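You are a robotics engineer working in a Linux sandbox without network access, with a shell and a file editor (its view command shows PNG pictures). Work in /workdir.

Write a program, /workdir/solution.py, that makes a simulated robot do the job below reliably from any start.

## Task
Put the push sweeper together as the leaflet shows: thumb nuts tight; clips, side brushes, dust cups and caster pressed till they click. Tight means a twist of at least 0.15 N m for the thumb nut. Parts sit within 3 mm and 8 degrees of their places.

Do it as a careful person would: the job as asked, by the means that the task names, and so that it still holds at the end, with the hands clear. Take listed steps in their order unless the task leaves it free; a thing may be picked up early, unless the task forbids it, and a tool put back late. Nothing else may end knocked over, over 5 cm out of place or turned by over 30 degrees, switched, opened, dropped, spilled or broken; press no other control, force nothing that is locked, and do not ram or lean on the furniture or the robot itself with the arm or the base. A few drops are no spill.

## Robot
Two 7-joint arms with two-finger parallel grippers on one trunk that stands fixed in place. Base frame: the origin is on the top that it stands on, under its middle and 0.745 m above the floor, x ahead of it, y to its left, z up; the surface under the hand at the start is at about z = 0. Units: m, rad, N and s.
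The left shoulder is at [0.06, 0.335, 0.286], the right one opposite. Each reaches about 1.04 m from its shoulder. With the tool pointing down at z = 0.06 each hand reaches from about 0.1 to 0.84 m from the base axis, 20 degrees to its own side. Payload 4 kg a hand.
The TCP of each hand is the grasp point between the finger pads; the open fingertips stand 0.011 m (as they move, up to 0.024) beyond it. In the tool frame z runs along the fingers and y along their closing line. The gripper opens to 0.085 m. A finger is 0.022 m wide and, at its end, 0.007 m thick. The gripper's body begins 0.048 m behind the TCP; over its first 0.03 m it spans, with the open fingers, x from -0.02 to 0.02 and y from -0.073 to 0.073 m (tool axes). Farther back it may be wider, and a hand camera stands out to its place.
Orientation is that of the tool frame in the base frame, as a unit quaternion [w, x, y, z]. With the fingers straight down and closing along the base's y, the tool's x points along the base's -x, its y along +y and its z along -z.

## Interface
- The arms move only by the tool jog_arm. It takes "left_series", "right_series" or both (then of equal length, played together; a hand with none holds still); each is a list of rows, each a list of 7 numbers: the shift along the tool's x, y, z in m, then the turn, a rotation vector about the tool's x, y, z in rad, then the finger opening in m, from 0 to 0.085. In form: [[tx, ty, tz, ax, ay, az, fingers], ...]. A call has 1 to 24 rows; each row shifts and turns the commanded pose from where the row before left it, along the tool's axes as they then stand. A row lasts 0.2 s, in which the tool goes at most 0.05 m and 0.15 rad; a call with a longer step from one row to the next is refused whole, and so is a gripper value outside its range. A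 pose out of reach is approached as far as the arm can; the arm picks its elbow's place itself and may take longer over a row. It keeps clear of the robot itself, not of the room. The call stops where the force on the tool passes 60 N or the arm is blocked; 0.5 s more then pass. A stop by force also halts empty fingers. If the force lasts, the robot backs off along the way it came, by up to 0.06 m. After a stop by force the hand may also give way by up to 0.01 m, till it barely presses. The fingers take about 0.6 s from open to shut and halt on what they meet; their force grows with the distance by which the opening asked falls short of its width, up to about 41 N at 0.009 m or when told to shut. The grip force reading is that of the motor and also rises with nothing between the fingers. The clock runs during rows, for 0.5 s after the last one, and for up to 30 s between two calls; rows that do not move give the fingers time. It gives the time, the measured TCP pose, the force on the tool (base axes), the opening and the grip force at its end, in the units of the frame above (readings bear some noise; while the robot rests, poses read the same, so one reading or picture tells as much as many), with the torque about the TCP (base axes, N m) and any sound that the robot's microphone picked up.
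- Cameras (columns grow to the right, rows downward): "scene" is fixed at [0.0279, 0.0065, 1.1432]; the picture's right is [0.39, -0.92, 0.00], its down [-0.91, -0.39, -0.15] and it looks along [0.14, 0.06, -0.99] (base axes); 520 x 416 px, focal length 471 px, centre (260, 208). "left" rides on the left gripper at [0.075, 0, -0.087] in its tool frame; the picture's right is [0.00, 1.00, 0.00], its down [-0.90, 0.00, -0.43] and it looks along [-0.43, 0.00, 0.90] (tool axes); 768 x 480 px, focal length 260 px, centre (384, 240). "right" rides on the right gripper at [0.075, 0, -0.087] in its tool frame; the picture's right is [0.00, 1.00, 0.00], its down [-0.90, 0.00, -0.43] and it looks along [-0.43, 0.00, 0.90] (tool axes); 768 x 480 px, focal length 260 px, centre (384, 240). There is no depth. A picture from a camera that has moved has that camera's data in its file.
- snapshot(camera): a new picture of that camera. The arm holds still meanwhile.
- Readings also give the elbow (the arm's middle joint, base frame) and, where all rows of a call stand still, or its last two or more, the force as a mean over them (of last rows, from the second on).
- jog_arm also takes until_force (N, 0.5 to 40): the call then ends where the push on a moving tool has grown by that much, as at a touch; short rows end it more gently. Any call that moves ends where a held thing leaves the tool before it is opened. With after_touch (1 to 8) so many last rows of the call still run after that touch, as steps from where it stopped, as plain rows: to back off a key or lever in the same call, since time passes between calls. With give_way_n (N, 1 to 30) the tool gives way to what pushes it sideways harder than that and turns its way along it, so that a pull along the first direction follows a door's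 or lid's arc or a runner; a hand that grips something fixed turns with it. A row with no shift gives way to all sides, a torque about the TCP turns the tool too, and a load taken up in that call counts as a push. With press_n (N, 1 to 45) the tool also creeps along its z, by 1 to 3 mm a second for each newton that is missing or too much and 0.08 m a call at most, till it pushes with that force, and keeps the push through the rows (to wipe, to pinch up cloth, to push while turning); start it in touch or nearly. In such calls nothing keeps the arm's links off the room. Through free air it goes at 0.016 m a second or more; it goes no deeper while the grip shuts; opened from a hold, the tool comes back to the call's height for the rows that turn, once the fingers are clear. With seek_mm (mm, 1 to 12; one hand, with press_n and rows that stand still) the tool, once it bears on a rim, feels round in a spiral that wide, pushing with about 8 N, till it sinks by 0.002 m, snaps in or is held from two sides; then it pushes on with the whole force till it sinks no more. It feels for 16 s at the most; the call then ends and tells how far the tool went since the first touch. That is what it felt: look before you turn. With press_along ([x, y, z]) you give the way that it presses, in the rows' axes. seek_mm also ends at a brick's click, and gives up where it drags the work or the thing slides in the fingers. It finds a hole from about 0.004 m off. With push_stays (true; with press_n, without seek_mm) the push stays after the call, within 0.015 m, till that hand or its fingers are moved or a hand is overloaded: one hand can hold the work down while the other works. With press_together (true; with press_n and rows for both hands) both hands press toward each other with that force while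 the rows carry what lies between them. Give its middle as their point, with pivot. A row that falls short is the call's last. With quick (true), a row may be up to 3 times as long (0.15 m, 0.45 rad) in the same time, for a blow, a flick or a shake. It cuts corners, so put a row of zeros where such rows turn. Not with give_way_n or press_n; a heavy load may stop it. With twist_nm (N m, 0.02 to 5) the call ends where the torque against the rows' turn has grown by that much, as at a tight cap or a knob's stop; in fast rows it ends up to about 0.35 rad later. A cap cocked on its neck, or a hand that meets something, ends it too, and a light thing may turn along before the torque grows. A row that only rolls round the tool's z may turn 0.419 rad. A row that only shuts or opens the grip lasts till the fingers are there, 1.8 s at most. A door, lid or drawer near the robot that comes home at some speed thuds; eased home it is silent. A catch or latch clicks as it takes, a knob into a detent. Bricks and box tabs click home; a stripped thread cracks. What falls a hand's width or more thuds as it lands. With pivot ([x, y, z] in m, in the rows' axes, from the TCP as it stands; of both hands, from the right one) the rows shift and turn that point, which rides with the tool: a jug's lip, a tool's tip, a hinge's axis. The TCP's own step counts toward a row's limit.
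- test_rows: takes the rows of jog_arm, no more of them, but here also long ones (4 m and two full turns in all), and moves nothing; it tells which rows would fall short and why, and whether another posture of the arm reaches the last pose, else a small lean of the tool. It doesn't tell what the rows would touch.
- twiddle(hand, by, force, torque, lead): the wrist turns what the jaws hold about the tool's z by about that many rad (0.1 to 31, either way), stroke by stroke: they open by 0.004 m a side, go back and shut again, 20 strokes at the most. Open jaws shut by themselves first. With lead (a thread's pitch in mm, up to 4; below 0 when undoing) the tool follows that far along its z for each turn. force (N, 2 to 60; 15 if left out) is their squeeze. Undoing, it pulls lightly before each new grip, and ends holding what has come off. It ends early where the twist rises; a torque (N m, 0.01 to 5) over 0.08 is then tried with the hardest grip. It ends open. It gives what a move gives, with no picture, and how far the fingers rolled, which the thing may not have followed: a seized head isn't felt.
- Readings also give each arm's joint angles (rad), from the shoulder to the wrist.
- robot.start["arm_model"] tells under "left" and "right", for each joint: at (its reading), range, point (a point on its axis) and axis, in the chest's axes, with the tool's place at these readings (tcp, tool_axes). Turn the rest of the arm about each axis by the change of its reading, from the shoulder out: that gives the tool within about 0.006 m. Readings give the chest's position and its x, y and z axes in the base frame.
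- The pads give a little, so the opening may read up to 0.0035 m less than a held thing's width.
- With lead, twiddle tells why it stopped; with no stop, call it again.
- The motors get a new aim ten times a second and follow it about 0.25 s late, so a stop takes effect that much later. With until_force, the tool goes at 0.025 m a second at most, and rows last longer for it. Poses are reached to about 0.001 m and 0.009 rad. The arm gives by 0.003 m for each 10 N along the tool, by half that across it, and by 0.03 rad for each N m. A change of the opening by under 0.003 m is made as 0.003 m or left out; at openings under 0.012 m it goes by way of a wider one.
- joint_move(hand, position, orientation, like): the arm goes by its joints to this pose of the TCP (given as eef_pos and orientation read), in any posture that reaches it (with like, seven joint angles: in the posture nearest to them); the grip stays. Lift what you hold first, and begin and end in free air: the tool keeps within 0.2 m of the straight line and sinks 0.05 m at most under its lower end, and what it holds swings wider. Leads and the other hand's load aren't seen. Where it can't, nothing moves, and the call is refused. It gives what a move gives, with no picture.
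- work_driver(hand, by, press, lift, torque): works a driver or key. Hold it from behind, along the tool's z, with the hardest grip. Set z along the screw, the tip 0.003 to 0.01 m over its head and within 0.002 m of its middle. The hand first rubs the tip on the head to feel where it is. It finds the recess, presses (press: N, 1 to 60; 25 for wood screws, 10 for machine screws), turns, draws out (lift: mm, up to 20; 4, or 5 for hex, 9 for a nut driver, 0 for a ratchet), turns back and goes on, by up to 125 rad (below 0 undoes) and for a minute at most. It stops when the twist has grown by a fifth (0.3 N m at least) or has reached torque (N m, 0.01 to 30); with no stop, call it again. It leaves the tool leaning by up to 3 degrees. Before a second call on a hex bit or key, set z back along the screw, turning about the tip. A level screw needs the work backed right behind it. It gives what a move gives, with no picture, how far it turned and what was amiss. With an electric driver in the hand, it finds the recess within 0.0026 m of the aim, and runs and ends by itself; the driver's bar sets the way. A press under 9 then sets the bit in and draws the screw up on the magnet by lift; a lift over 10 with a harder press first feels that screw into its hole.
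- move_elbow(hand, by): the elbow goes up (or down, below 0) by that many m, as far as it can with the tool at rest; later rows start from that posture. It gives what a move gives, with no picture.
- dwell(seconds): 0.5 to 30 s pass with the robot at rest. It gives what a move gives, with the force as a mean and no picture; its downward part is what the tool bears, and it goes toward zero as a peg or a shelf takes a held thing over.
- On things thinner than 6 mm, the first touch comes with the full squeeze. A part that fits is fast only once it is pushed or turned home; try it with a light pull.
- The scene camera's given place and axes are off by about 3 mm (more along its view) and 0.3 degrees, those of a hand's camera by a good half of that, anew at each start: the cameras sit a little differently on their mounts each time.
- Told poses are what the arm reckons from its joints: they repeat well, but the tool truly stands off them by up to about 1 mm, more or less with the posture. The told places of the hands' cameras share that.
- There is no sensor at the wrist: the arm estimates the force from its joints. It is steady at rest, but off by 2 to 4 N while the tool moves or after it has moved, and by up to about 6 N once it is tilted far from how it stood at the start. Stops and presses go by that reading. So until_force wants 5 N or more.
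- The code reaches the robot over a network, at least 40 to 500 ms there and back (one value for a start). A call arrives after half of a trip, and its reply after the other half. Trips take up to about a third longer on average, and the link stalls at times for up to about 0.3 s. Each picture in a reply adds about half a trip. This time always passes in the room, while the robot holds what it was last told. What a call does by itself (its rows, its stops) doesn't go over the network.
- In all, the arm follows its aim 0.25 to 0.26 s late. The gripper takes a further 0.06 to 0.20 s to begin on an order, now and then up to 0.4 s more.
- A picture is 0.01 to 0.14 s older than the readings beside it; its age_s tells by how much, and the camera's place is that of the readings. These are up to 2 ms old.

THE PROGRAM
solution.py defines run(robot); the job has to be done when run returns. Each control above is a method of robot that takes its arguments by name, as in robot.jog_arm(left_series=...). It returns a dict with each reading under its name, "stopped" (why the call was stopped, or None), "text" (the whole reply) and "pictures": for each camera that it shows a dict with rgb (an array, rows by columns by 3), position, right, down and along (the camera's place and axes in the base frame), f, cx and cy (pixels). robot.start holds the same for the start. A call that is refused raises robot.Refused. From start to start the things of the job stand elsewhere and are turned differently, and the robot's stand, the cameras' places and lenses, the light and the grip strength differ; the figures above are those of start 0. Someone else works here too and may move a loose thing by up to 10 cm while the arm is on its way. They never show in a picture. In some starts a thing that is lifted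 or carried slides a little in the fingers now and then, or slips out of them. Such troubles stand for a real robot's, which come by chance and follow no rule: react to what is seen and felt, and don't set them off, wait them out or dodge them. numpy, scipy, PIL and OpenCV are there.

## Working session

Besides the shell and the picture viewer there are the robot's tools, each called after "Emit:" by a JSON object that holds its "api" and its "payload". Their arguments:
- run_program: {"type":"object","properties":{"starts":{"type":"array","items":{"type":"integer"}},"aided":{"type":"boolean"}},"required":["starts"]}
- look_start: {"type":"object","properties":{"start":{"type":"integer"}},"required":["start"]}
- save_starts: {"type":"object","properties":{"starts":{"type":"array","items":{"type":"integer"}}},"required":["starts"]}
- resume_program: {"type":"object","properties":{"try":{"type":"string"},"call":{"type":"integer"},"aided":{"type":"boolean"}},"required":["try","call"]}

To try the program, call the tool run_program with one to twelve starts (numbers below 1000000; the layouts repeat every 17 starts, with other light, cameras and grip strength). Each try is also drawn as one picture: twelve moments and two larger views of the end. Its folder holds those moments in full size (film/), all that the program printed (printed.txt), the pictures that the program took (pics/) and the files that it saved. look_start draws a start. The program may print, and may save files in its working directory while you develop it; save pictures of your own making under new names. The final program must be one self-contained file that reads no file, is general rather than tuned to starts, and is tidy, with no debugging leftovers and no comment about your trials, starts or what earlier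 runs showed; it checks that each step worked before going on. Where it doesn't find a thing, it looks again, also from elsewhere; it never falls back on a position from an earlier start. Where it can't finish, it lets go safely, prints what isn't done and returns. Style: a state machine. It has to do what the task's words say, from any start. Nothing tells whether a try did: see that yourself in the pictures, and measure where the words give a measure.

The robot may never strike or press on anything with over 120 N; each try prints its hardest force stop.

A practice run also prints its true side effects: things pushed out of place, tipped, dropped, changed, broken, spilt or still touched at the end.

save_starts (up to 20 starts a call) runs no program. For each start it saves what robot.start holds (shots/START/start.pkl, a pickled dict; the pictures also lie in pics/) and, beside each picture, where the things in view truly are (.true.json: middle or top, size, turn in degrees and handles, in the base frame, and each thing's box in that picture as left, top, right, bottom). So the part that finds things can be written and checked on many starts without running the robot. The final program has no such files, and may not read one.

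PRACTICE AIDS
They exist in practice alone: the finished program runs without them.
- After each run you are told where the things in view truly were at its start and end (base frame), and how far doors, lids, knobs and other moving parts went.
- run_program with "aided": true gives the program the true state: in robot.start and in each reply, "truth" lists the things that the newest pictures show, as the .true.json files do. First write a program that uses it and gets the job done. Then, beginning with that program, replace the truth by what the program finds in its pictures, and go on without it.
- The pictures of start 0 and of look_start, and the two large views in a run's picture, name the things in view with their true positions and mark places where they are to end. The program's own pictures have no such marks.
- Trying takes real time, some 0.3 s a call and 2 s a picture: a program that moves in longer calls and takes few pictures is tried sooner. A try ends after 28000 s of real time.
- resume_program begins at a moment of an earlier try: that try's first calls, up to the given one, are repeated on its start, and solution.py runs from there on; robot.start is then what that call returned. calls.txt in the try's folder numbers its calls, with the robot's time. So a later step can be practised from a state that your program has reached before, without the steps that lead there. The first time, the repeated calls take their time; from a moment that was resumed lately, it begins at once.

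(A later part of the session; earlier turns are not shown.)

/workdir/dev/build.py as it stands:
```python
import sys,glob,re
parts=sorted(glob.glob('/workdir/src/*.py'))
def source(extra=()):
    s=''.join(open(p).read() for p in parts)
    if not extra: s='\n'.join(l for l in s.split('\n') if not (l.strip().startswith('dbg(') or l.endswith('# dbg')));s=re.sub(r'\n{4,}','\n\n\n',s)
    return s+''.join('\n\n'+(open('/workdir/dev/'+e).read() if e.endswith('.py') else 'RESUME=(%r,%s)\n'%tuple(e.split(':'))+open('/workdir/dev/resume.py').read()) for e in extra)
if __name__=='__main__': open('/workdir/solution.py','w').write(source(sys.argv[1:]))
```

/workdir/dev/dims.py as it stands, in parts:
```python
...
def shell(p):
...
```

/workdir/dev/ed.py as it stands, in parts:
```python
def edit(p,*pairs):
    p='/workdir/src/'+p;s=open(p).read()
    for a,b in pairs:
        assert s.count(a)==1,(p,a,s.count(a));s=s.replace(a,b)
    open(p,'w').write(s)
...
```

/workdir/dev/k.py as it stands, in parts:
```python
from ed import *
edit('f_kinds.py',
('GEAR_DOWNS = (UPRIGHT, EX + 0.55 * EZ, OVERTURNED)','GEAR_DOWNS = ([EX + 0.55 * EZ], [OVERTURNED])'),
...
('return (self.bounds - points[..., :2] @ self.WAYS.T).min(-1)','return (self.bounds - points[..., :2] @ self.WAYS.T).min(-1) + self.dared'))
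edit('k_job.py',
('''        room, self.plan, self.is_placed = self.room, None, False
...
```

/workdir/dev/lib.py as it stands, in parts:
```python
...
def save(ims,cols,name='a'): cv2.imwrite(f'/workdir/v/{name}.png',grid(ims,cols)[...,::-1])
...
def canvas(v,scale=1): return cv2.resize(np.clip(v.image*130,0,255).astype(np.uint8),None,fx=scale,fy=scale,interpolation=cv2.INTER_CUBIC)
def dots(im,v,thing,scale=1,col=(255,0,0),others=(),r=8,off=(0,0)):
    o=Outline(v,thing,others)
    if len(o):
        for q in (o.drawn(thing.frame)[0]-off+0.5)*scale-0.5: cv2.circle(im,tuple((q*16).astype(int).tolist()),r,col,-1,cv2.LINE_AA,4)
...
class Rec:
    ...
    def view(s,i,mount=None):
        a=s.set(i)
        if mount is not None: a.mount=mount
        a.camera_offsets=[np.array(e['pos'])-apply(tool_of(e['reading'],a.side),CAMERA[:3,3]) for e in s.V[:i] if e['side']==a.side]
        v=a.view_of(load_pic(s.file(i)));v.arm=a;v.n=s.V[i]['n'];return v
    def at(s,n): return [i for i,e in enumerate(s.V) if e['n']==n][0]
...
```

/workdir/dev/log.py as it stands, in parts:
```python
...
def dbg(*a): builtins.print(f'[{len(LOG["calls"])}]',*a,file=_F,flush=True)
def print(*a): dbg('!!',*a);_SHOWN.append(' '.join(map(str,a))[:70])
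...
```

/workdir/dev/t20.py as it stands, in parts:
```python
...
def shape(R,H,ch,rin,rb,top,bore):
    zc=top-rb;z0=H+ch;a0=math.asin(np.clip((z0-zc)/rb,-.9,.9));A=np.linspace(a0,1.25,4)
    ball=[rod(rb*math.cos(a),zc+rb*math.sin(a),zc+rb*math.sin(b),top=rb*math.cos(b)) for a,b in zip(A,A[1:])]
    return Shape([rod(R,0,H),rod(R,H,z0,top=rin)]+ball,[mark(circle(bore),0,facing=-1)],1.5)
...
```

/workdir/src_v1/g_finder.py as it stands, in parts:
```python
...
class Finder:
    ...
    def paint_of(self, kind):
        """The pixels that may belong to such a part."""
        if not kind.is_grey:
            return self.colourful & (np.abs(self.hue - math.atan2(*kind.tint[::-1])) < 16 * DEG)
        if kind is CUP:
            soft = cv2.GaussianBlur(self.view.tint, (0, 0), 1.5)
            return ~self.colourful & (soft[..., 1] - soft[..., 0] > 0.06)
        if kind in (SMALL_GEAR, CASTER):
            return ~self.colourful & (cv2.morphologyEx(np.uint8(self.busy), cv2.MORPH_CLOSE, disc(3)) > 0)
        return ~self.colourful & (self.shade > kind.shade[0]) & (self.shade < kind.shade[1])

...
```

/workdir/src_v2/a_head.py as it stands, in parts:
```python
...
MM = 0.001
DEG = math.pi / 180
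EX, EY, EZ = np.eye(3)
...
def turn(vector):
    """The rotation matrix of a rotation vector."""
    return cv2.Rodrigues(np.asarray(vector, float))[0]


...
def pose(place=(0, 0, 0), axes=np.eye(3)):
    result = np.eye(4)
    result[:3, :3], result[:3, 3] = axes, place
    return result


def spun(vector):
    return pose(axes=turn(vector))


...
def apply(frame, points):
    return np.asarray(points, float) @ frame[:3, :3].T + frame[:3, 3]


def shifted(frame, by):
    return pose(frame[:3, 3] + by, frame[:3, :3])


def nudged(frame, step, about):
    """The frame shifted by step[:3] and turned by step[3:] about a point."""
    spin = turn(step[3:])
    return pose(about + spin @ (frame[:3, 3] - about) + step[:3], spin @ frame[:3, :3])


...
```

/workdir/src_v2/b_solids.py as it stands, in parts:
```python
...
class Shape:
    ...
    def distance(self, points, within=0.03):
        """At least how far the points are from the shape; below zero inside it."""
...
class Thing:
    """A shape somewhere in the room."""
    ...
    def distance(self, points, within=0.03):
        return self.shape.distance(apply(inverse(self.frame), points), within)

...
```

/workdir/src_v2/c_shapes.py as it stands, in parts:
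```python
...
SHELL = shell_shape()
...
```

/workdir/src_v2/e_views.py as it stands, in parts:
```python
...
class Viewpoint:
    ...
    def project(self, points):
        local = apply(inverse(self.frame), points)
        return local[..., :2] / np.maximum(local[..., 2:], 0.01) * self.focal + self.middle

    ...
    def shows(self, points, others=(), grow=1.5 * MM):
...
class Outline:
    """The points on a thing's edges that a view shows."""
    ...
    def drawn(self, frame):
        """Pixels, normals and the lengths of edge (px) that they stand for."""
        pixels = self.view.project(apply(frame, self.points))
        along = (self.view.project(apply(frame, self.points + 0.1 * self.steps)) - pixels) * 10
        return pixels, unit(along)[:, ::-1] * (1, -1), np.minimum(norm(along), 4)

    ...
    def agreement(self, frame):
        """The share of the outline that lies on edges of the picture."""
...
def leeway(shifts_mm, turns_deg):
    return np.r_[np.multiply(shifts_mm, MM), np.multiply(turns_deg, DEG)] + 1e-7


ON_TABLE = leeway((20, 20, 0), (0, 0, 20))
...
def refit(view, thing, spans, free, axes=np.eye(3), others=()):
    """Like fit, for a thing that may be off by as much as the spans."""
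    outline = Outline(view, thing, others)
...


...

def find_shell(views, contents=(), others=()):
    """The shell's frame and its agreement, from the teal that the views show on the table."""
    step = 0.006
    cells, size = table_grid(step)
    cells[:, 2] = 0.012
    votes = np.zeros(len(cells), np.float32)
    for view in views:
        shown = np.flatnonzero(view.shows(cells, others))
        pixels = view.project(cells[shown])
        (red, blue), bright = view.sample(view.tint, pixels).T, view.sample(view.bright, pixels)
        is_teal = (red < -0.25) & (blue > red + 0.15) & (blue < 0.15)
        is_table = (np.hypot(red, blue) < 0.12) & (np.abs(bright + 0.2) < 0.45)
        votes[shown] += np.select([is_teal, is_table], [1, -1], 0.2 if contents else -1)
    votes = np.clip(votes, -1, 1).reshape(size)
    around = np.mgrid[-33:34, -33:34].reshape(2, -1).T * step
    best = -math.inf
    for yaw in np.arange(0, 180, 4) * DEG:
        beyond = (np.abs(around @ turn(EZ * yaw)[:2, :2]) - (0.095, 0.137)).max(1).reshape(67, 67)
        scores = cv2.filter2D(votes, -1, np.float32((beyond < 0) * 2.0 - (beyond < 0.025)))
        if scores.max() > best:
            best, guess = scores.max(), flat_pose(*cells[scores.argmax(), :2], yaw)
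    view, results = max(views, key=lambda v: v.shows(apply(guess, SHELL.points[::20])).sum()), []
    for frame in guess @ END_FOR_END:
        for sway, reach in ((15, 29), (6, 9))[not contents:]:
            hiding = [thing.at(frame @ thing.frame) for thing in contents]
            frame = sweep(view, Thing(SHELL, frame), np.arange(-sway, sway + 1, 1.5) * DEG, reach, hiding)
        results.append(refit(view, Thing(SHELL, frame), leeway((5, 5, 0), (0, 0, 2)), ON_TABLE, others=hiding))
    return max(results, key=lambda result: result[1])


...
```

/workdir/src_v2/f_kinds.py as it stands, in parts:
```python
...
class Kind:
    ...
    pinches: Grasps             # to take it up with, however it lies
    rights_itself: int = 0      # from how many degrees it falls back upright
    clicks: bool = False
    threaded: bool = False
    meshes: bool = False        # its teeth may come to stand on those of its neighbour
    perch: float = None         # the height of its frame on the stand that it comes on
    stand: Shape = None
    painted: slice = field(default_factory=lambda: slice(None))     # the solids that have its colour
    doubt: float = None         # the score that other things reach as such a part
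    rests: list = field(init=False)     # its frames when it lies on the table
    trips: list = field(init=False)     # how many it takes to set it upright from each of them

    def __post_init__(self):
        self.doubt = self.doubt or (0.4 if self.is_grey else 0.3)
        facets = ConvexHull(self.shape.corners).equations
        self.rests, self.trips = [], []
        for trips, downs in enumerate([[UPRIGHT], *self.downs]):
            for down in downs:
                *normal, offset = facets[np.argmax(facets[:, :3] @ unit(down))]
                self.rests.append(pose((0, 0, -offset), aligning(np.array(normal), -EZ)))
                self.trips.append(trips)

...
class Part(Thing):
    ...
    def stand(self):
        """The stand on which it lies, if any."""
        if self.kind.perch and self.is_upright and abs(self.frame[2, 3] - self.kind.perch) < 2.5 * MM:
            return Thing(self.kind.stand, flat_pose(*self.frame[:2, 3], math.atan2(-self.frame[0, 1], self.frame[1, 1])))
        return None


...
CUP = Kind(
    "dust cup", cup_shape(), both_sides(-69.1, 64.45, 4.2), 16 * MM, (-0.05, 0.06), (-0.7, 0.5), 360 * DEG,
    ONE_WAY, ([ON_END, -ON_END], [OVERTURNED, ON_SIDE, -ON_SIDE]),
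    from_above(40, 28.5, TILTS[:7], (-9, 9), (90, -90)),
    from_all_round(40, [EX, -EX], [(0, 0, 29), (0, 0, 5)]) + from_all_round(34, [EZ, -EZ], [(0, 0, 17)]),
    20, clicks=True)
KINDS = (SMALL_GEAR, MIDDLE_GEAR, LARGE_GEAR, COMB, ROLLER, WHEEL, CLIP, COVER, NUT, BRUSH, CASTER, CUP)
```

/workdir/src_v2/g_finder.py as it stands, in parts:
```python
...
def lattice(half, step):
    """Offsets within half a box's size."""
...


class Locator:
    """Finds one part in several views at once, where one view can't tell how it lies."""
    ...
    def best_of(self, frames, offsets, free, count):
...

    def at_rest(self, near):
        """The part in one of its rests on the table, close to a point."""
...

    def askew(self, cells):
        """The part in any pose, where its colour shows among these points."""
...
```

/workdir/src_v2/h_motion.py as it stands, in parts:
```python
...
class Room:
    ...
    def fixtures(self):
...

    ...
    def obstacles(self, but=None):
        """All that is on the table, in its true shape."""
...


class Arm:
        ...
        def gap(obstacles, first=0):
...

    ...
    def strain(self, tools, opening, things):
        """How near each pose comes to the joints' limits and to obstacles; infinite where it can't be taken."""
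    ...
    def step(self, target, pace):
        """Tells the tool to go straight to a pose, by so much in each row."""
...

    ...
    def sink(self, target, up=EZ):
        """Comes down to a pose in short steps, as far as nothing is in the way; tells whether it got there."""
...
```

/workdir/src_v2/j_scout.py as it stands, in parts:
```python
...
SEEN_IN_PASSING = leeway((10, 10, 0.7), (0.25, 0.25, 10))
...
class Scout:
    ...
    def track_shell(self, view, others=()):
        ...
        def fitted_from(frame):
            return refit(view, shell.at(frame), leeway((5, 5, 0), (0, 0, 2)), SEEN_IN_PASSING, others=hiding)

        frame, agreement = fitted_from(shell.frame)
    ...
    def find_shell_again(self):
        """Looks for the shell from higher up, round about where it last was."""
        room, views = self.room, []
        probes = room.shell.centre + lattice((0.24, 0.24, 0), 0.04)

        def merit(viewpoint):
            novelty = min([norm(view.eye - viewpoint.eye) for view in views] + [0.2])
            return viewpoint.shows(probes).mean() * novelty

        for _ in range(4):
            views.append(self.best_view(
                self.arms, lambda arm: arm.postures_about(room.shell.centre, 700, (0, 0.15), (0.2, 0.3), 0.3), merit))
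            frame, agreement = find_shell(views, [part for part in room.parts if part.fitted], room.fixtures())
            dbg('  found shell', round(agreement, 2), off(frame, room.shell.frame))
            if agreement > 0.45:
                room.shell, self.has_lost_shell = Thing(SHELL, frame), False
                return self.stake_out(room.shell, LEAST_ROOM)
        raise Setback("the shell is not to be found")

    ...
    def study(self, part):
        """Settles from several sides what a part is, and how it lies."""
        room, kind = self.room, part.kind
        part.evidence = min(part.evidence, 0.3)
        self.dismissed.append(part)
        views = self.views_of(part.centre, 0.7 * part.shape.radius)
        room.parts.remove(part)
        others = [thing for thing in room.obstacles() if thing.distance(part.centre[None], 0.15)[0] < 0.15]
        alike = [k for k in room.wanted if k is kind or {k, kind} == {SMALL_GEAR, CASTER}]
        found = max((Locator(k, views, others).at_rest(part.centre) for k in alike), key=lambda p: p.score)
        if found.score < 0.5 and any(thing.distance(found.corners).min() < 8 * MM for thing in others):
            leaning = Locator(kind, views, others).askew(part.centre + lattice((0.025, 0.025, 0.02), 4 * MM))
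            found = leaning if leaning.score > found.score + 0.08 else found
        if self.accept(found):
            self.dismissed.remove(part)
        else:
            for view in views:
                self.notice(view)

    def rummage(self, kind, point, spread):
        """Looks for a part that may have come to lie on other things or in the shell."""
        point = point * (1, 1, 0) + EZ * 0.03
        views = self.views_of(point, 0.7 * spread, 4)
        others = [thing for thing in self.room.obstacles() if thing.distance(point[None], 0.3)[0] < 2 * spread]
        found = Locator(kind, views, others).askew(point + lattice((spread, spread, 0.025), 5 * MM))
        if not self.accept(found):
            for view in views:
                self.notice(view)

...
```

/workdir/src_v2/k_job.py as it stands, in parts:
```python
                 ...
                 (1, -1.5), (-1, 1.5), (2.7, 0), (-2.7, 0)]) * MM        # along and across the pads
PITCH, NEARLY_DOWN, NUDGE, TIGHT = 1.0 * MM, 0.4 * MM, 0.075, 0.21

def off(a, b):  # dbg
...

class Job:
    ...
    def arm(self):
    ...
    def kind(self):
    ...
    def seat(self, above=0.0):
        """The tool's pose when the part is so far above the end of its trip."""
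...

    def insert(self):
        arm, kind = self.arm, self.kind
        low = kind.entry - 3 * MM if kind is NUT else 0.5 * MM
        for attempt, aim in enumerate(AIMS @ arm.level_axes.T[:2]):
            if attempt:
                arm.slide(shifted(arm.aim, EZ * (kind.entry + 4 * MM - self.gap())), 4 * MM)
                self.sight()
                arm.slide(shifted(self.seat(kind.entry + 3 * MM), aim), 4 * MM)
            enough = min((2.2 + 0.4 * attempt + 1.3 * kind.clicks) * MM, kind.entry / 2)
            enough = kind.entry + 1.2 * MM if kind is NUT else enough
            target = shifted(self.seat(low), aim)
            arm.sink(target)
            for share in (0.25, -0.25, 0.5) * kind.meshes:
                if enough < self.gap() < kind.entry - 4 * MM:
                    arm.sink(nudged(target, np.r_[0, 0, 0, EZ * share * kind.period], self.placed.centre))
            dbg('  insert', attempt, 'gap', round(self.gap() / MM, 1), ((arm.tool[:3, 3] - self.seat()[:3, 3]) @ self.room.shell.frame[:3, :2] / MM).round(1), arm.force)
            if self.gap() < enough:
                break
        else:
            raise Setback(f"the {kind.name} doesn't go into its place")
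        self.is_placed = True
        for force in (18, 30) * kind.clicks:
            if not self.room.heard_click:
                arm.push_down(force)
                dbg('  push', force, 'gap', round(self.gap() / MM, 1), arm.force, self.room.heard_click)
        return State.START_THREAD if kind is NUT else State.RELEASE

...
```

```bash
cd /workdir && sed -n '/^def find_shell/,$p' src/g_finder.py; sed -n '1,/^class Arm/p' src/h_motion.py; sed -n '/^class Shape/,$p' src/b_solids.py; cat dev/lib.py | head -90; cat dev/t53.py
```

```text
# ---------------------------------------------------------------- moving the arms

TUCKED = (-0.2, 0, 2.3, 0, 1.04)        # the angles of the middle joints with which an arm swings past the pole


class Setback(Exception):
    """A step did not go as planned; the job takes stock and tries again."""


class Slip(Setback):
    """A part has left the fingers."""


class Refusal(Setback):
    """The robot has refused a call."""


class Room:
    """Where it is safe to move. Walls are not seen: they are taken to stand clear of everything that is."""

    WAYS = circle(1, sides=48)
    WALL_GAP = 0.016            # by which the bounds lie inside the walls, at the least

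    def __init__(self):
        self.bounds = np.full(len(self.WAYS), -math.inf)
        self.hoped = 0.0                    # the room beyond the bounds on which a trip counts; the arm feels its way there
        self.walled = np.zeros(len(self.WAYS), bool)        # the ways in which a wall has been felt
        self.shell = self.leaflet = None
        self.parts, self.stands = [], []
        self.open_places = {kind: list(kind.places) for kind in KINDS}
        self.on_table = np.zeros((0, 2))
        self.heard_click = False

    @property
    def wanted(self):
        """The kinds that are still to be fitted, in the leaflet's order."""
        return [kind for kind in KINDS if self.open_places[kind]]

    @property
    def loose(self):
        return [part for part in self.parts if not part.fitted]

    @property
    def fitted(self):
        """The parts in the shell, whose own frames are given in the shell's."""
        return [part.at(self.shell.frame @ part.frame) for part in self.parts if part.fitted]

    def extents(self, centres, radii):
        """How far a set of balls reaches in each of the ways."""
        return (np.atleast_2d(centres)[..., :2] @ self.WAYS.T + np.reshape(radii, (-1, 1))).max(-2)

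    def widen(self, centres, radii):
        self.bounds = np.maximum(self.bounds, self.extents(centres, radii))

    def hope_only_for(self, extents):
        self.hoped = np.clip(extents.max(0) + 0.02 - self.bounds, 0, self.hoped)

    def wall_gap(self, points):
        return (self.bounds + self.hoped - points[..., :2] @ self.WAYS.T).min(-1)

    def is_in_shell(self, point, margin=MM):
        return Thing(SHELL_BULK, self.shell.frame).distance(point[None] * (1, 1, 0))[0] < margin

    def fixtures(self):
        return [POLE] + [self.leaflet] * (self.leaflet is not None)

    def lying_about(self):
        """The loose parts that there is good reason to believe in, and their stands."""
        parts = [part for part in self.loose if part.is_sure or part.evidence > 0.2]
        return parts + [part.stand for part in parts if part.stand and part.is_sure] + self.stands

    def clutter(self):
        """The shell as a block, and the parts that lie about."""
        return self.lying_about() + ([Thing(SHELL_BULK, self.shell.frame)] if self.shell else [])

    def obstacles(self, but=None):
        """All that is on the table, in its true shape."""
        return [thing for thing in self.lying_about() if thing is not but] + [self.shell] + self.fitted


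class Arm:
class Shape:
    """Solids and marks; with a spacing, points are strung along the edges that a picture may show."""

    def __init__(self, solids, marks=(), spacing=None, centre=None):
        self.solids = solids
        self.corners = np.vstack([s.corners for s in solids])
        self.low, self.high = self.corners.min(0), self.corners.max(0)
        self.centre = (self.low + self.high) / 2 if centre is None else np.multiply(centre, MM)
        self.radius = norm(self.corners - self.centre).max()
        self.normals = np.vstack([s.normals for s in solids]).astype(np.float32)
        self.offsets = np.concatenate([s.offsets for s in solids]).astype(np.float32)
        self.first_face = np.cumsum([0] + [len(s.offsets) for s in solids[:-1]])
        if spacing:
            self.string_points(marks, spacing * MM)

    def string_points(self, marks, spacing):
        lines = np.array([e for s in self.solids for e in s.edges()] + [e for m in marks for e in m])
        counts = np.maximum(1, np.round(norm(lines[:, 1] - lines[:, 0]) / spacing)).astype(int)
        share = np.concatenate([(np.arange(n) + 0.5) / n for n in counts])[:, None]
        a, b, one, other = np.moveaxis(np.repeat(lines, counts, 0), 1, 0)
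        points = a + (b - a) * share
        facing = np.sum(one * other, 1)
        beyond = [self.distance(points + 0.15 * MM * way) < 0
                  for way in (one - other, other - one, one + other)]
        is_mark = facing > 0.9999
        keep = is_mark | np.where(facing > 0.9, ~beyond[2], np.sum(beyond, 0) % 2 == 0)
        self.points, self.tangents = points[keep], unit(b - a)[keep]
        self.lengths = (norm(b - a) / np.repeat(counts, counts))[keep]
        self.one, self.other = one[keep], other[keep]
        self.sharp = (is_mark | (facing < 0.9))[keep]

    def distance(self, points, within=0.03):
        """At least how far the points are from the shape; below zero inside it."""
        result = np.maximum(self.low - points, points - self.high).max(1)
        near = np.flatnonzero(result < within)
        if len(near):
            beyond = points[near].astype(np.float32) @ self.normals.T - self.offsets
            result[near] = np.maximum(result[near], np.maximum.reduceat(beyond, self.first_face, 1).min(1))
        return result

    def hides(self, eye, points, grow=-0.05 * MM):
        """Which of the points lie behind the shape, seen from the eye (all in its own frame)."""
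        rays = points - eye
        lengths = norm(rays)
        nearest = np.clip(rays @ (self.centre - eye) / lengths ** 2, 0, 1)
        near = np.flatnonzero(norm(eye + rays * nearest[:, None] - self.centre) < self.radius + 2 * abs(grow))
        gap = (self.offsets + grow - self.normals @ eye).astype(np.float32)
        result = np.zeros(len(points), bool)
        for chunk in np.array_split(near, 1 + len(near) * len(gap) // 500000) if len(near) else ():
            rate = rays[chunk].astype(np.float32) @ self.normals.T
            rate[np.abs(rate) < 1e-9] = 1e-9
            meet = gap / rate
            enters = np.maximum.reduceat(np.where(rate < 0, meet, 0), self.first_face, 1)
            leaves = np.minimum.reduceat(np.where(rate > 0, meet, 2), self.first_face, 1)
            result[chunk] = ((enters < leaves) & (enters < 1 - 0.3 * MM / lengths[chunk, None])).any(1)
        return result

    def in_sight(self, eye):
        """The numbers of the edge points that the eye (in the shape's frame) can see."""
        to_eye = eye - self.points
        one, other = np.sum(to_eye * self.one, 1) > 0, np.sum(to_eye * self.other, 1) > 0
        chosen = np.flatnonzero((one != other) | (self.sharp & one))
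        return chosen[~self.hides(eye, self.points[chosen])]


@dataclass(eq=False)
class Thing:
    """A shape somewhere in the room."""
    shape: Shape
    frame: np.ndarray

    @property
    def centre(self):
        return apply(self.frame, self.shape.centre)

    @property
    def corners(self):
        return apply(self.frame, self.shape.corners)

    def at(self, frame):
        return replace(self, frame=frame)

    def distance(self, points, within=0.03):
        return self.shape.distance(apply(inverse(self.frame), points), within)

    def hides(self, eye, points, grow):
        back = inverse(self.frame)
        return self.shape.hides(apply(back, eye), apply(back, points), grow)
import sys,json,glob,pickle,time
sys.path.insert(0,'/workdir/dev')
import build as _b
for _p in _b.parts: exec(compile(open(_p).read(),_p,'exec'))
def dbg(*a): print(*a)
np.set_printoptions(precision=3,suppress=True,linewidth=200)
def start_of(s): return pickle.load(open(f'/workdir/shots/{s}/start.pkl','rb'))
def grid(ims,cols):
    h=max(i.shape[0] for i in ims);w=max(i.shape[1] for i in ims);W=np.zeros((h*((len(ims)+cols-1)//cols),w*cols,3),np.uint8)
    for k,i in enumerate(ims): W[k//cols*h:k//cols*h+i.shape[0],k%cols*w:k%cols*w+i.shape[1]]=i
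    return W
def save(ims,cols,name='a'): cv2.imwrite(f'/workdir/v/{name}.png',grid(ims,cols)[...,::-1])
def load_pic(f):
    c=json.load(open(f.replace('.png','.json')));c={k:np.array(v) if isinstance(v,list) else v for k,v in c.items()};c['rgb']=cv2.imread(f)[...,::-1];return c
def tool_of(st,side):
    w,x,y,z=st[side+'_orientation'];return pose(st[side+'_eef_pos'],Rotation.from_quat([x,y,z,w]).as_matrix())
def start_views(st):
    ch={s:Chain(st,s) for s in('left','right')};B=[POLE]
    for s,c in ch.items(): B+=[c.column(),Thing(hand_shape(85),tool_of(st,s))]
    out=[]
    for s,o in (('left','right'),('right','left')):
        v=View(st['pictures'][s],np.eye(4),B+ch[s].limbs(np.array(st[s+'_joint angles']))[:2]+ch[o].limbs(np.array(st[o+'_joint angles'])));out.append(v)
    return out
def canvas(v,scale=1): return cv2.resize(np.clip(v.image*130,0,255).astype(np.uint8),None,fx=scale,fy=scale,interpolation=cv2.INTER_CUBIC)
def dots(im,v,thing,scale=1,col=(255,0,0),others=(),r=8,off=(0,0)):
    o=Outline(v,thing,others)
    if len(o):
        for q in (o.drawn(thing.frame)[0]-off+0.5)*scale-0.5: cv2.circle(im,tuple((q*16).astype(int).tolist()),r,col,-1,cv2.LINE_AA,4)
def truth(s,name):
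    th={}
    for f in glob.glob(f'/workdir/shots/{s}/pics/*.true.json'):
        for t in json.load(open(f))['things']:
            if t['name']==name: th[tuple(t['centre'])]=t
    return list(th.values())
class FakeRobot:
    Refused=RuntimeError
    def __init__(s,start): s.start=start
class Rec:
    def __init__(s,d):
        s.d=glob.glob(f'/workdir/runs/{d}')[0];s.log=pickle.load(open(s.d+'/log.pkl','rb'));s.room=Room();rb=FakeRobot(s.log['start'])
        s.arms={k:Arm(rb,k,s.room) for k in('left','right')};s.arms['left'].other,s.arms['right'].other=s.arms['right'],s.arms['left']
        s.V=s.log['views'];s.files=sorted(glob.glob(s.d+'/pics/*t.png'))
    def set(s,i):
        e=s.V[i];a=s.arms[e['side']];a.reading=a.other.reading=e['reading'];a.mount=e['mount']
        s.room.shell=None if e['shell'] is None else Thing(SHELL,e['shell']);s.room.leaflet=None if e['leaflet'] is None else Thing(LEAFLET,e['leaflet'])
        if 'KINDS' in globals():
            K={k.name:k for k in KINDS};s.room.parts=[Part(K[n].shape,f,K[n],*t) for n,f,*t in e['parts']]
            if 'bounds' in e: s.room.bounds=e['bounds'];s.room.on_table=e['on_table'];s.room.stands=[Thing(K[n].stand,f) for n,f in e['stands']]
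            a.load=e['load'] and Part(K[e['load'][0]].shape,e['load'][1],K[e['load'][0]])
        return a
    def file(s,i):
        e=s.V[i];fs=[f for f in s.files if f.endswith(e['side']+'.png') and np.allclose(json.load(open(f[:-3]+'json'))['position'],e['pos'],atol=1e-5)]
        return min(fs,key=lambda f:abs(int(f.split('/')[-1].split('_')[0])-e['n']))
    def view(s,i,mount=None):
        a=s.set(i)
        if mount is not None: a.mount=mount
        a.camera_offsets=[np.array(e['pos'])-apply(tool_of(e['reading'],a.side),CAMERA[:3,3]) for e in s.V[:i] if e['side']==a.side]
        v=a.view_of(load_pic(s.file(i)));v.arm=a;v.n=s.V[i]['n'];return v
    def at(s,n): return [i for i,e in enumerate(s.V) if e['n']==n][0]
TN={'comb':'lint comb','roller':'brush roller','wheel':'sweeper wheel','clip':'axle clip','cover':'gear cover','caster':'ball caster'}
def label(im,v,p,scale=1,off=(0,0),col=(255,255,0)):
    q=(v.project(p.centre)-off)*scale;cv2.putText(im,f'{p.kind.name[:7]} {p.score:.2f}',(int(q[0])-25,int(q[1])-14),0,0.38,col,1,cv2.LINE_AA)

class Sim:
    "kinematic stand-in: joint_move and jog only"
    Refused=RuntimeError
    def __init__(s,start): s.start=start;s.ch={k:Chain(start,k) for k in('left','right')};s.st=dict(start);s.n=0
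    def put(s,side,q):
        T=s.ch[side].forward(np.array(q)[None])[1][0];x,y,z,w=Rotation.from_matrix(T[:3,:3]).as_quat()
        s.st.update({side+'_joint angles':list(q),side+'_eef_pos':T[:3,3],side+'_orientation':[w,x,y,z],'stopped':None,'text':''});s.n+=1;return dict(s.st)
    def joint_move(s,hand,position,orientation,like): return s.put(hand,like)
    def jog_arm(s,**a):
        side='left' if 'left_series' in a else 'right';T=tool_of(s.st,side);q=np.array(s.st[side+'_joint angles'])
        for r in a[side+'_series']:
            T=T@pose(r[:3],turn(r[3:6]))
            for _ in range(5):
                F=s.ch[side].forward(np.vstack([q,q+np.eye(7)*1e-4]))[1];e=lambda A:np.r_[A[:3,3]-F[0,:3,3],turn_of(A@inverse(F[0]))]
                q=q+np.linalg.pinv(np.array([e(f) for f in F[1:]]).T/1e-4)@e(T)
        s.st[side+'_width']=r[6];return s.put(side,q)
from lib import *
import lib
exec(open('resume.py').read())
LOG={'calls':[]}
def job_at(run,n):
    global RESUME
    RESUME=(run,n);log=pickle.load(open(f'/workdir/runs/{run}/log.pkl','rb'));reading=dict(log['start'])
    for c,a,r in log['calls'][:n]: reading.update(r)
    return resumed_job(Sim(reading))
if __name__=='__main__':
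    job=job_at(sys.argv[1],int(sys.argv[2]));room=job.room
    if len(sys.argv)>3:
        room.parts=[p for p in room.parts if not(p.kind is NUT and p.centre[0]>0)];room.open_places[NUT]=NUT.places[:1]
    for p in room.loose: p.studied=p.is_sure
    s=State.CHOOSE;t=time.time()
    while s is State.CHOOSE:
        print(s,round(time.time()-t));s=getattr(job,s.name.lower())()
    print(s,job.robot.n,round(time.time()-t))
    p=job.plan;hover=backed_off(p.part.frame@p.grasp,rise_of(p.part));job.arm.other.park([hover,job.seat(0.05)]);print(job.arm.can_open_wide(job.arm.chain.solve(hover[None])[0][0]))
    job.arm.set_grip(p.width+2*p.play);job.arm.travel(hover);print(job.arm.clearance(job.arm.posture[None],job.arm.opening,[]),job.robot.n)
```

```bash
cd /workdir/dev && cat ed.py resume.py && cat > t63.py <<'E'
from lib import *
def whole(view,frame,contents,others=()):
    things=[Thing(SHELL,frame)]+[p.at(frame@p.frame) for p in contents]
    outs=[(Outline(view,t,[o for o in things if o is not t]+list(others)),t) for t in things]
    W=[o.drawn(t.frame)[2].sum() if len(o)>=8 else 0 for o,t in outs];A=[o.agreement(t.frame) for o,t in outs]
    return np.dot(W,A)/sum(W),A[0],W[0]/sum(W)
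r=Rec(sys.argv[1]);lo,hi=int(sys.argv[2]),int(sys.argv[3])
ref=None
for i,e in enumerate(r.V):
    if not lo<=e['n']<=hi: continue
    v=r.view(i);room=r.room;C=[p for p in room.parts if p.fitted];L=[v.arm.carried] if v.arm.load else []
    if ref is None: ref=room.shell.frame
    room.shell=Thing(SHELL,ref)
    share=v.shows(apply(ref,SHELL.points[::20]),L).mean()
    if share<0.1: continue
    f,a=refit(v,room.shell,leeway((5,5,0),(0,0,2)),SEEN_IN_PASSING,others=room.fitted+L)
    t=time.time();w=whole(v,f,C,L);t=time.time()-t
    wrong=[]
    for d in (pose((0.01,0,0)),pose((0,0.012,0)),pose((0.038,0,0),turn(EZ*0.11)),pose((-0.04,0.007,0),turn(EZ*3.03)),spun(EZ*math.pi)):
        g,b=refit(v,room.shell.at(ref@d),leeway((5,5,0),(0,0,2)),SEEN_IN_PASSING,others=room.fitted+L);wrong.append((round(b,2),round(whole(v,g,C,L)[0],2)))
    print(e['n'],e['side'],'share',round(share,2),off(f,ref),'shell',round(a,2),'whole',np.round(w,2),round(t,2),'wrong',[(float(a),float(b)) for a,b in wrong])
E
python t63.py 024_start66 1284 1425
```

```text
def edit(p,*pairs):
    p='/workdir/src/'+p;s=open(p).read()
    for a,b in pairs:
        assert s.count(a)==1,(p,a,s.count(a));s=s.replace(a,b)
    open(p,'w').write(s)
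def between(p,a,b,new):
    p='/workdir/src/'+p;s=open(p).read();assert s.count(a)==1,(a,s.count(a));i=s.index(a);j=s.index(b,i) if b else len(s)
    open(p,'w').write(s[:i]+new+s[j:])
import json as _json
class _Rb:
    def __init__(s,robot,start): s.r=robot;s.start=start
    def __getattr__(s,k): return getattr(s.r,k)
def resumed_job(robot):
    run_,n=RESUME;log=pickle.load(open(f'/workdir/runs/{run_}/log.pkl','rb'))
    reading=dict(log['start'])
    for c,a,r in log['calls'][:n]: reading.update(r)
    LOG['start']=log['start'];LOG['calls']+=log['calls'][:n]
    job=Job(_Rb(robot,reading));room=job.room;K={k.name:k for k in KINDS}
    e=next(e for e in log['views'] if e['n']>n)
    room.shell,room.leaflet=Thing(SHELL,e['shell']),Thing(LEAFLET,e['leaflet'])
    room.parts=[Part(K[k].shape,f,K[k],*t) for k,f,*t in e['parts']]
    room.bounds,room.on_table=e['bounds'],e['on_table'];room.stands=[Thing(K[k].stand,f) for k,f in e['stands']]
    for k in KINDS: room.open_places[k]=[p for p in k.places if not any(q.fitted and q.kind is k and norm(q.frame[:3,3]-p[:3,3])<0.005 for q in room.parts)]
    for a in job.arms:
        vs=[v for v in log['views'] if v['side']==a.side and v['n']<=e['n']]
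        a.mount,a.calibrated=[v for v in log['views'] if v['side']==a.side][-1]['mount'],True
        def T(r,s=a.side): w,x,y,z=r[s+'_orientation'];return pose(r[s+'_eef_pos'],Rotation.from_quat([x,y,z,w]).as_matrix())
        a.camera_offsets=[np.array(v['pos'])-apply(T(v['reading']),CAMERA[:3,3]) for v in vs]
        a.grip=a.opening
    job.scout.surroundings=LEAST_ROOM
    return job
def _run(robot): resumed_job(robot).run(State.CHOOSE)
1284 left share 0.92 [-0.42  3.09 -0.23] [-0.  -0.1 -0.7] shell 0.48 whole [0.62 0.48 0.15] 0.12 wrong [(0.19, 0.19), (0.34, 0.37), (0.25, 0.14), (0.15, 0.14), (0.28, 0.14)]
1286 left share 0.88 [-0.28  3.24 -0.72] [ 0.1  0.  -0.7] shell 0.67 whole [0.59 0.68 0.22] 0.11 wrong [(0.37, 0.26), (0.45, 0.37), (0.18, 0.14), (0.18, 0.15), (0.41, 0.19)]
1288 left share 0.91 [-0.61  3.26 -0.6 ] [-0.   0.1 -0.8] shell 0.64 whole [0.65 0.64 0.19] 0.13 wrong [(0.35, 0.27), (0.37, 0.33), (0.23, 0.17), (0.17, 0.17), (0.4, 0.2)]
1291 left share 0.61 [-0.94  3.53 -0.04] [ 0.1  0.1 -0.7] shell 0.54 whole [0.6  0.56 0.27] 0.09 wrong [(0.28, 0.23), (0.33, 0.28), (0.17, 0.12), (0.17, 0.15), (0.42, 0.18)]
1295 left share 0.38 [-0.65  3.23 -0.2 ] [ 0.1 -0.1 -0.8] shell 0.38 whole [0.48 0.4  0.21] 0.07 wrong [(0.31, 0.17), (0.19, 0.23), (0.23, 0.13), (0.09, 0.11), (0.22, 0.1)]
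1298 left share 1.0 [-0.04  2.64 -0.37] [-0.1 -0.  -0.8] shell 0.54 whole [0.67 0.54 0.23] 0.12 wrong [(0.37, 0.33), (0.37, 0.28), (0.26, 0.2), (0.24, 0.24), (0.41, 0.27)]
1302 left share 0.89 [-0.61  3.43 -0.04] [-0.   0.1 -0.7] shell 0.58 whole [0.63 0.56 0.21] 0.12 wrong [(0.42, 0.34), (0.41, 0.31), (0.21, 0.16), (0.19, 0.16), (0.44, 0.19)]
1305 left share 0.46 [0.13 3.36 0.01] [-0.  -0.1 -0.6] shell 0.37 whole [0.48 0.36 0.18] 0.08 wrong [(0.26, 0.2), (0.22, 0.23), (0.21, 0.12), (0.11, 0.11), (0.22, 0.09)]
1307 left share 1.0 [ 0.12  2.42 -0.41] [-0.  0. -1.] shell 0.48 whole [0.67 0.48 0.23] 0.13 wrong [(0.32, 0.35), (0.4, 0.48), (0.24, 0.2), (0.22, 0.22), (0.41, 0.24)]
1310 left share 0.99 [-0.14  3.28 -0.23] [-0.1 -0.1 -0.8] shell 0.58 whole [0.69 0.59 0.22] 0.13 wrong [(0.31, 0.27), (0.45, 0.42), (0.21, 0.19), (0.19, 0.18), (0.47, 0.22)]
1315 left share 0.7 [ 0.05  4.23 -0.81] [ 0.1  0.  -0.7] shell 0.46 whole [0.61 0.44 0.25] 0.1 wrong [(0.42, 0.32), (0.37, 0.3), (0.27, 0.2), (0.21, 0.18), (0.35, 0.2)]
1335 right share 0.17 [ 0.48  6.62 -0.14] [ 0.  -0.1 -0.6] shell 0.57 whole [0.66 0.57 0.66] 0.06 wrong [(0.45, 0.39), (0.51, 0.48), (0.08, 0.19), (0.13, 0.15), (0.59, 0.4)]
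1349 left share 0.99 [-0.18  2.78 -0.17] [-0.1 -0.1 -0.8] shell 0.48 whole [0.64 0.48 0.18] 0.12 wrong [(0.31, 0.23), (0.3, 0.35), (0.19, 0.15), (0.16, 0.15), (0.35, 0.18)]
1352 left share 0.96 [-0.32  3.06 -0.21] [-0.1 -0.2 -0.8] shell 0.54 whole [0.64 0.53 0.18] 0.12 wrong [(0.3, 0.25), (0.37, 0.35), (0.21, 0.14), (0.14, 0.14), (0.36, 0.18)]
1354 left share 0.95 [-0.32  2.83 -0.51] [ 0.   0.  -0.8] shell 0.66 whole [0.63 0.66 0.15] 0.11 wrong [(0.28, 0.22), (0.35, 0.36), (0.16, 0.13), (0.17, 0.15), (0.42, 0.17)]
1356 left share 0.89 [-0.17  2.99 -0.09] [-0.1 -0.  -0.9] shell 0.43 whole [0.62 0.44 0.12] 0.12 wrong [(0.29, 0.24), (0.3, 0.32), (0.2, 0.15), (0.15, 0.13), (0.27, 0.13)]
1361 right share 0.43 [-1.99  3.99 -0.03] [ 0.  -0.  -0.7] shell 0.67 whole [0.75 0.68 0.22] 0.08 wrong [(0.55, 0.48), (0.48, 0.42), (0.34, 0.31), (0.4, 0.32), (0.49, 0.32)]
1363 right share 0.25 [-0.31  5.15  0.11] [ 0.1 -0.1 -0.7] shell 0.48 whole [0.61 0.49 0.51] 0.06 wrong [(0.31, 0.31), (0.43, 0.32), (0.19, 0.17), (0.12, 0.11), (0.48, 0.25)]
1366 right share 1.0 [ 0.21  2.47 -0.59] [ 0.  -0.  -0.7] shell 0.64 whole [0.75 0.65 0.2 ] 0.12 wrong [(0.45, 0.39), (0.5, 0.52), (0.27, 0.25), (0.27, 0.31), (0.56, 0.32)]
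1373 right share 1.0 [-2.02  2.44 -0.48] [-0.1 -0.  -0.7] shell 0.64 whole [0.75 0.62 0.19] 0.12 wrong [(0.39, 0.4), (0.43, 0.49), (0.33, 0.28), (0.24, 0.25), (0.48, 0.3)]
1376 right share 0.7 [ 1.63  3.62 -0.46] [-0.  -0.  -0.8] shell 0.73 whole [0.76 0.73 0.29] 0.09 wrong [(0.57, 0.54), (0.7, 0.76), (0.31, 0.27), (0.28, 0.26), (0.55, 0.35)]
1390 right share 0.22 [-0.81  2.27 -0.03] [ 0.  -0.   3.3] shell 0.41 whole [0.39 0.41 0.4 ] 0.07 wrong [(0.42, 0.36), (0.4, 0.41), (0.55, 0.32), (0.28, 0.27), (0.57, 0.35)]
1392 right share 0.61 [ 0.89  4.5  -0.11] [-0.  -0.1 -0.7] shell 0.66 whole [0.71 0.66 0.26] 0.09 wrong [(0.52, 0.42), (0.48, 0.51), (0.33, 0.21), (0.19, 0.23), (0.58, 0.27)]
1394 right share 1.0 [ 0.67  3.7  -0.35] [ 0.  -0.  -0.7] shell 0.7 whole [0.77 0.7  0.21] 0.12 wrong [(0.47, 0.43), (0.53, 0.54), (0.32, 0.27), (0.26, 0.26), (0.56, 0.31)]
1400 right share 0.92 [-0.09  3.37 -0.53] [-0.   0.  -0.8] shell 0.68 whole [0.75 0.69 0.2 ] 0.11 wrong [(0.35, 0.31), (0.44, 0.41), (0.24, 0.2), (0.21, 0.19), (0.5, 0.25)]
1402 right share 0.84 [-0.67  2.53 -0.14] [-0.  -0.1 -0.7] shell 0.61 whole [0.72 0.63 0.23] 0.1 wrong [(0.37, 0.31), (0.44, 0.46), (0.26, 0.21), (0.19, 0.19), (0.43, 0.22)]
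1404 right share 0.72 [-0.48  3.42 -0.81] [ 0.   0.  -0.8] shell 0.65 whole [0.58 0.65 0.16] 0.1 wrong [(0.25, 0.26), (0.53, 0.4), (0.24, 0.16), (0.2, 0.17), (0.37, 0.17)]
1406 right share 1.0 [-0.14  2.72 -0.42] [-0.  -0.1 -0.7] shell 0.68 whole [0.78 0.68 0.2 ] 0.12 wrong [(0.53, 0.44), (0.45, 0.49), (0.29, 0.24), (0.25, 0.27), (0.57, 0.31)]
```

```bash
cd /workdir/dev && cat > t64.py <<'E'
from lib import *
r=Rec(sys.argv[1]);kind=globals()[sys.argv[2]];place=kind.places[int(sys.argv[3])]
views=[r.view(r.at(int(n))) for n in sys.argv[4:]];room=r.room
i=r.at(int(sys.argv[-1]));room.shell=Thing(SHELL,r.V[i+1]['shell'])
P=room.shell.frame@place;part=Part(kind.shape,P,kind);others=[room.shell]+room.fitted
L=Locator(kind,views,others)
t=time.time();a=L.at_rest(part.centre);print('rest',a.score,off(a.frame,P),time.time()-t)
t=time.time();b=L.askew(part.centre+lattice((0.025,0.025,0.02),4*MM));print('askew',b.score,off(b.frame,P),time.time()-t)
t=time.time()
frames=[nudged(P,np.r_[EZ*3*MM,P[:3,:2]@np.array(w)*DEG],part.centre) for w in lattice((8,8,0),4)[:,:2]]
c=L.best_of(frames,lattice((0.0045,)*3,1.5*MM),leeway((5,)*3,(15,)*3),8);print('near',c.score,off(c.frame,P),time.time()-t)
ims=[]
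for v in views:
    x,y=v.project(part.centre).astype(int);o=(max(x-110,0),max(y-110,0));im=canvas(v)[o[1]:o[1]+220,o[0]:o[0]+220];im=cv2.resize(im,None,fx=3,fy=3,interpolation=cv2.INTER_CUBIC)
    dots(im,v,c,3,(255,0,0),others,off=o);ims.append(im)
save(ims,3)
E
python t64.py 024_start66 CUP 1 1284 1286 1288
```

```text
rest 0.5722821699301162 [-0.13 -0.17 33.11] [   0.9 -179.7    0.5] 7.126299619674683
askew 0.7394535332925665 [3.35 3.65 5.3 ] [ 6.8 -5.2 -0.1] 1.693268060684204
near 0.7397785452178656 [3.34 3.67 5.3 ] [ 6.8 -5.2 -0.1] 0.6382524967193604
```

View /workdir/v/a.png

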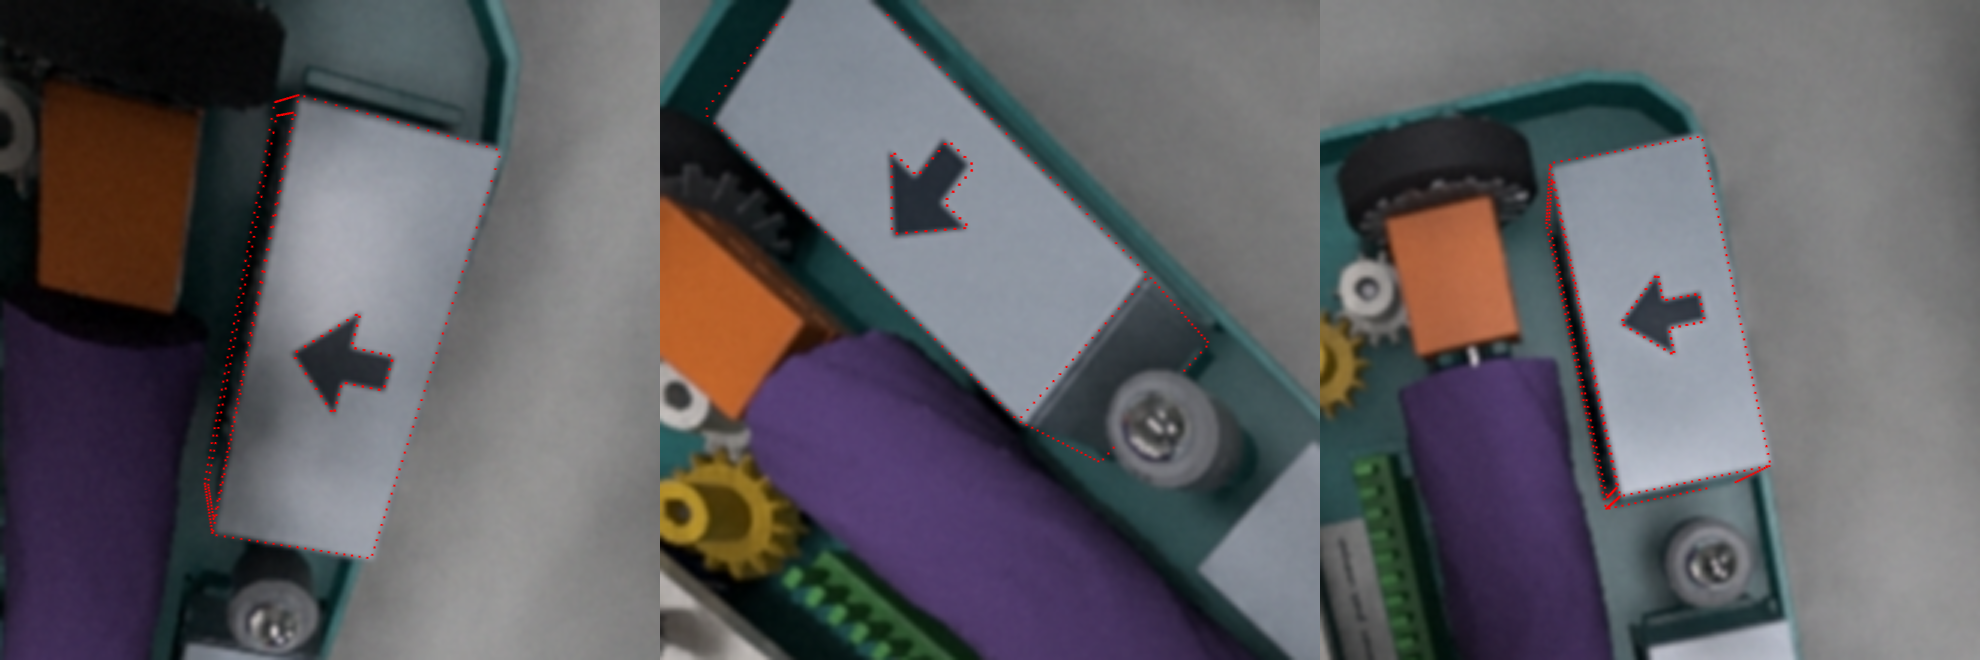

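```bash
cd /workdir/dev && cat > e7.py <<'E'
from ed import *
edit('e_views.py',
('''def find_shell(views, contents=(), others=()):''','''def fit_shell(view, frame, contents, free, others=()):
    """The shell's frame, fitted from this one, and how well the shell and its contents then agree with the picture."""
    def things_at(frame):
        return [Thing(SHELL, frame)] + [part.at(frame @ part.frame) for part in contents]

    shell, *parts = things_at(frame)
    things = things_at(refit(view, shell, leeway((5, 5, 0), (0, 0, 2)), free, others=parts + list(others))[0])
    agreed, length = 0.0, 1e-9
    for thing in things:
        outline = Outline(view, thing, [other for other in things if other is not thing] + list(others))
        if len(outline) >= 8:
            share = outline.drawn(thing.frame)[2].sum()
            agreed, length = agreed + share * outline.agreement(thing.frame), length + share
    return things[0].frame, agreed / length


def find_shell(views, contents=(), others=()):'''),
('''        results.append(refit(view, Thing(SHELL, frame), leeway((5, 5, 0), (0, 0, 2)), ON_TABLE, others=hiding))
''','''        results.append(fit_shell(view, frame, contents, ON_TABLE))
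'''))
edit('h_motion.py',
('''    @property
    def fitted(self):
        """The parts in the shell, whose own frames are given in the shell's."""
        return [part.at(self.shell.frame @ part.frame) for part in self.parts if part.fitted]
''','''    @property
    def contents(self):
        """The parts that have been fitted, in the shell's frame."""
        return [part for part in self.parts if part.fitted]

    @property
    def fitted(self):
        """The same in the room's."""
        return [part.at(self.shell.frame @ part.frame) for part in self.contents]
'''))
edit('j_scout.py',
('''            return refit(view, shell.at(frame), leeway((5, 5, 0), (0, 0, 2)), SEEN_IN_PASSING, others=hiding)
''','''            return fit_shell(view, frame, self.room.contents, SEEN_IN_PASSING, others)
'''),
('''find_shell(views, [part for part in room.parts if part.fitted], room.fixtures())''','''find_shell(views, room.contents, room.fixtures())'''),
('''                room.shell, self.has_lost_shell = Thing(SHELL, frame), False
''','''                room.shell, self.has_lost_shell, self.dismissed = Thing(SHELL, frame), False, []
'''),
('''        if found.score < 0.5 and any(''','''        if found.score < 0.65 and any('''),
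('''        others = [thing for thing in self.room.obstacles() if thing.distance(point[None], 0.3)[0] < 2 * spread]
''','''        doubtful = [part for part in self.room.loose if not part.is_sure]
        others = [thing for thing in self.room.obstacles()
                  if thing not in doubtful and thing.distance(point[None], 0.3)[0] < 2 * spread]
'''))
edit('f_kinds.py',
('''    doubt: float = None         # the score that other things reach as such a part
''','''    doubt: float = None         # the score that other things reach as such a part
    nearly_in: float = None     # the height over its place below which nothing can have caught it
'''),
('''        self.doubt = self.doubt or (0.4 if self.is_grey else 0.3)
''','''        self.doubt = self.doubt or (0.4 if self.is_grey else 0.3)
        self.nearly_in = self.nearly_in or self.entry / 2
'''),
('''    20, clicks=True)
KINDS''','''    20, clicks=True, nearly_in=3.1 * MM)
KINDS'''),
('''    @property
    def is_upright(self):
        return (self.frame @ self.kind.spins)[:, 2, 2].max() > 0.99 and not self.askew
''','''    @property
    def lean(self):
        return math.acos(min((self.frame @ self.kind.spins)[:, 2, 2].max(), 1))

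    @property
    def is_upright(self):
        return self.lean < (15 if self.askew else 8) * DEG
'''),
('''        if self.kind.perch and self.is_upright and abs(''','''        if self.kind.perch and self.is_upright and not self.askew and abs('''))
edit('k_job.py',
('''PITCH, NEARLY_DOWN''','''WAY_INTO_BAY = [(0.9, -2, 6.6, 4), (0.9, 1.3, 6.6, 4), (0.9, 1.1, 6.4, 0), (-1, 0.9, 6.3, 0), (-0.9, 0.8, 0.5, 0)]
PITCH, NEARLY_DOWN'''),
('''    def insert(self):
''','''    def ways_into_bay(self):
        """The tool's poses that feel a dust cup into its bay: one end dips past its stop and is drawn against it, the
        other follows, and then the back is drawn against its rail. Either end may lead, where the arm has room."""
        cup, arm, ways = self.placed, self.arm, []
        for end in (1, -1, 0):
            edge, axes = apply(cup.frame, EY * end * cup.shape.high[1]), cup.frame[:3, :3]
            moves = [np.r_[axes @ (ahead, end * along, up) * MM, axes @ EX * -end * dip * DEG]
                     for ahead, along, up, dip in WAY_INTO_BAY]
            ways.append(np.array([nudged(self.seat(), move, edge) for move in moves]))
        strains = [arm.strain(way[:2], arm.opening, self.room.obstacles()).max() for way in ways[:2]]
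        dbg('  ways', np.round(strains, 2))
        return [ways[k] for k in np.argsort(strains) if math.isfinite(strains[k])] or ways[2:]

    def lower_into_bay(self, aim, attempt):
        ways = self.ways_into_bay()
        first, *steps, last = shifted(ways[attempt % len(ways)], aim)
        if self.arm.sink(first):
            for tool in steps:
                self.arm.step(tool, 2 * MM)
                dbg('    way', off(self.arm.tool, tool), self.arm.force)
            self.arm.sink(last)

    def insert(self):
'''),
('''kind.clicks) * MM, kind.entry / 2)''','''kind.clicks) * MM, kind.nearly_in)'''),
('''            arm.sink(target)
            for share''','''            if kind is CUP:
                self.lower_into_bay(aim, attempt)
            else:
                arm.sink(target)
            for share'''),
('''            if self.gap() < enough:
                break''','''            if self.gap() < enough or kind.clicks and self.room.heard_click:
                break'''))
E
python e7.py; grep -n 'is_upright' ../src/*.py | cut -c1-190; sed -n '/^def shifted/,/^def /p;/^def nudged/,/^def /p' ../src/a_head.py
```

```text
../src/f_kinds.py:138:    def is_upright(self):
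../src/f_kinds.py:165:        if self.kind.perch and self.is_upright and not self.askew and abs(self.frame[2, 3] - self.kind.perch) < 2.5 * MM:
../src/g_finder.py:121:        if kind in (ROLLER, WHEEL) and part.is_upright:
../src/i_plan.py:121:            plan = cheapest(self.direct(part, placings, play, self.room.obstacles(part)) for part in parts if part.is_upright)
../src/i_plan.py:125:                      if part.is_upright or grasps is kind.pinches]
../src/i_plan.py:175:        if part.is_upright:
../src/j_scout.py:86:        dbg('  notice', [f'{p.kind.name[:7]}{s:.2f}' + '^' * (not p.is_upright) for p, s in scores.items()])
../src/k_job.py:154:            if not part.studied and (kind is CASTER or not part.is_upright or self.troubles > 1):
def shifted(frame, by):
    return pose(frame[:3, 3] + by, frame[:3, :3])


def nudged(frame, step, about):
def nudged(frame, step, about):
    """The frame shifted by step[:3] and turned by step[3:] about a point."""
    spin = turn(step[3:])
    return pose(about + spin @ (frame[:3, 3] - about) + step[:3], spin @ frame[:3, :3])


def yaw_of(frame):
```

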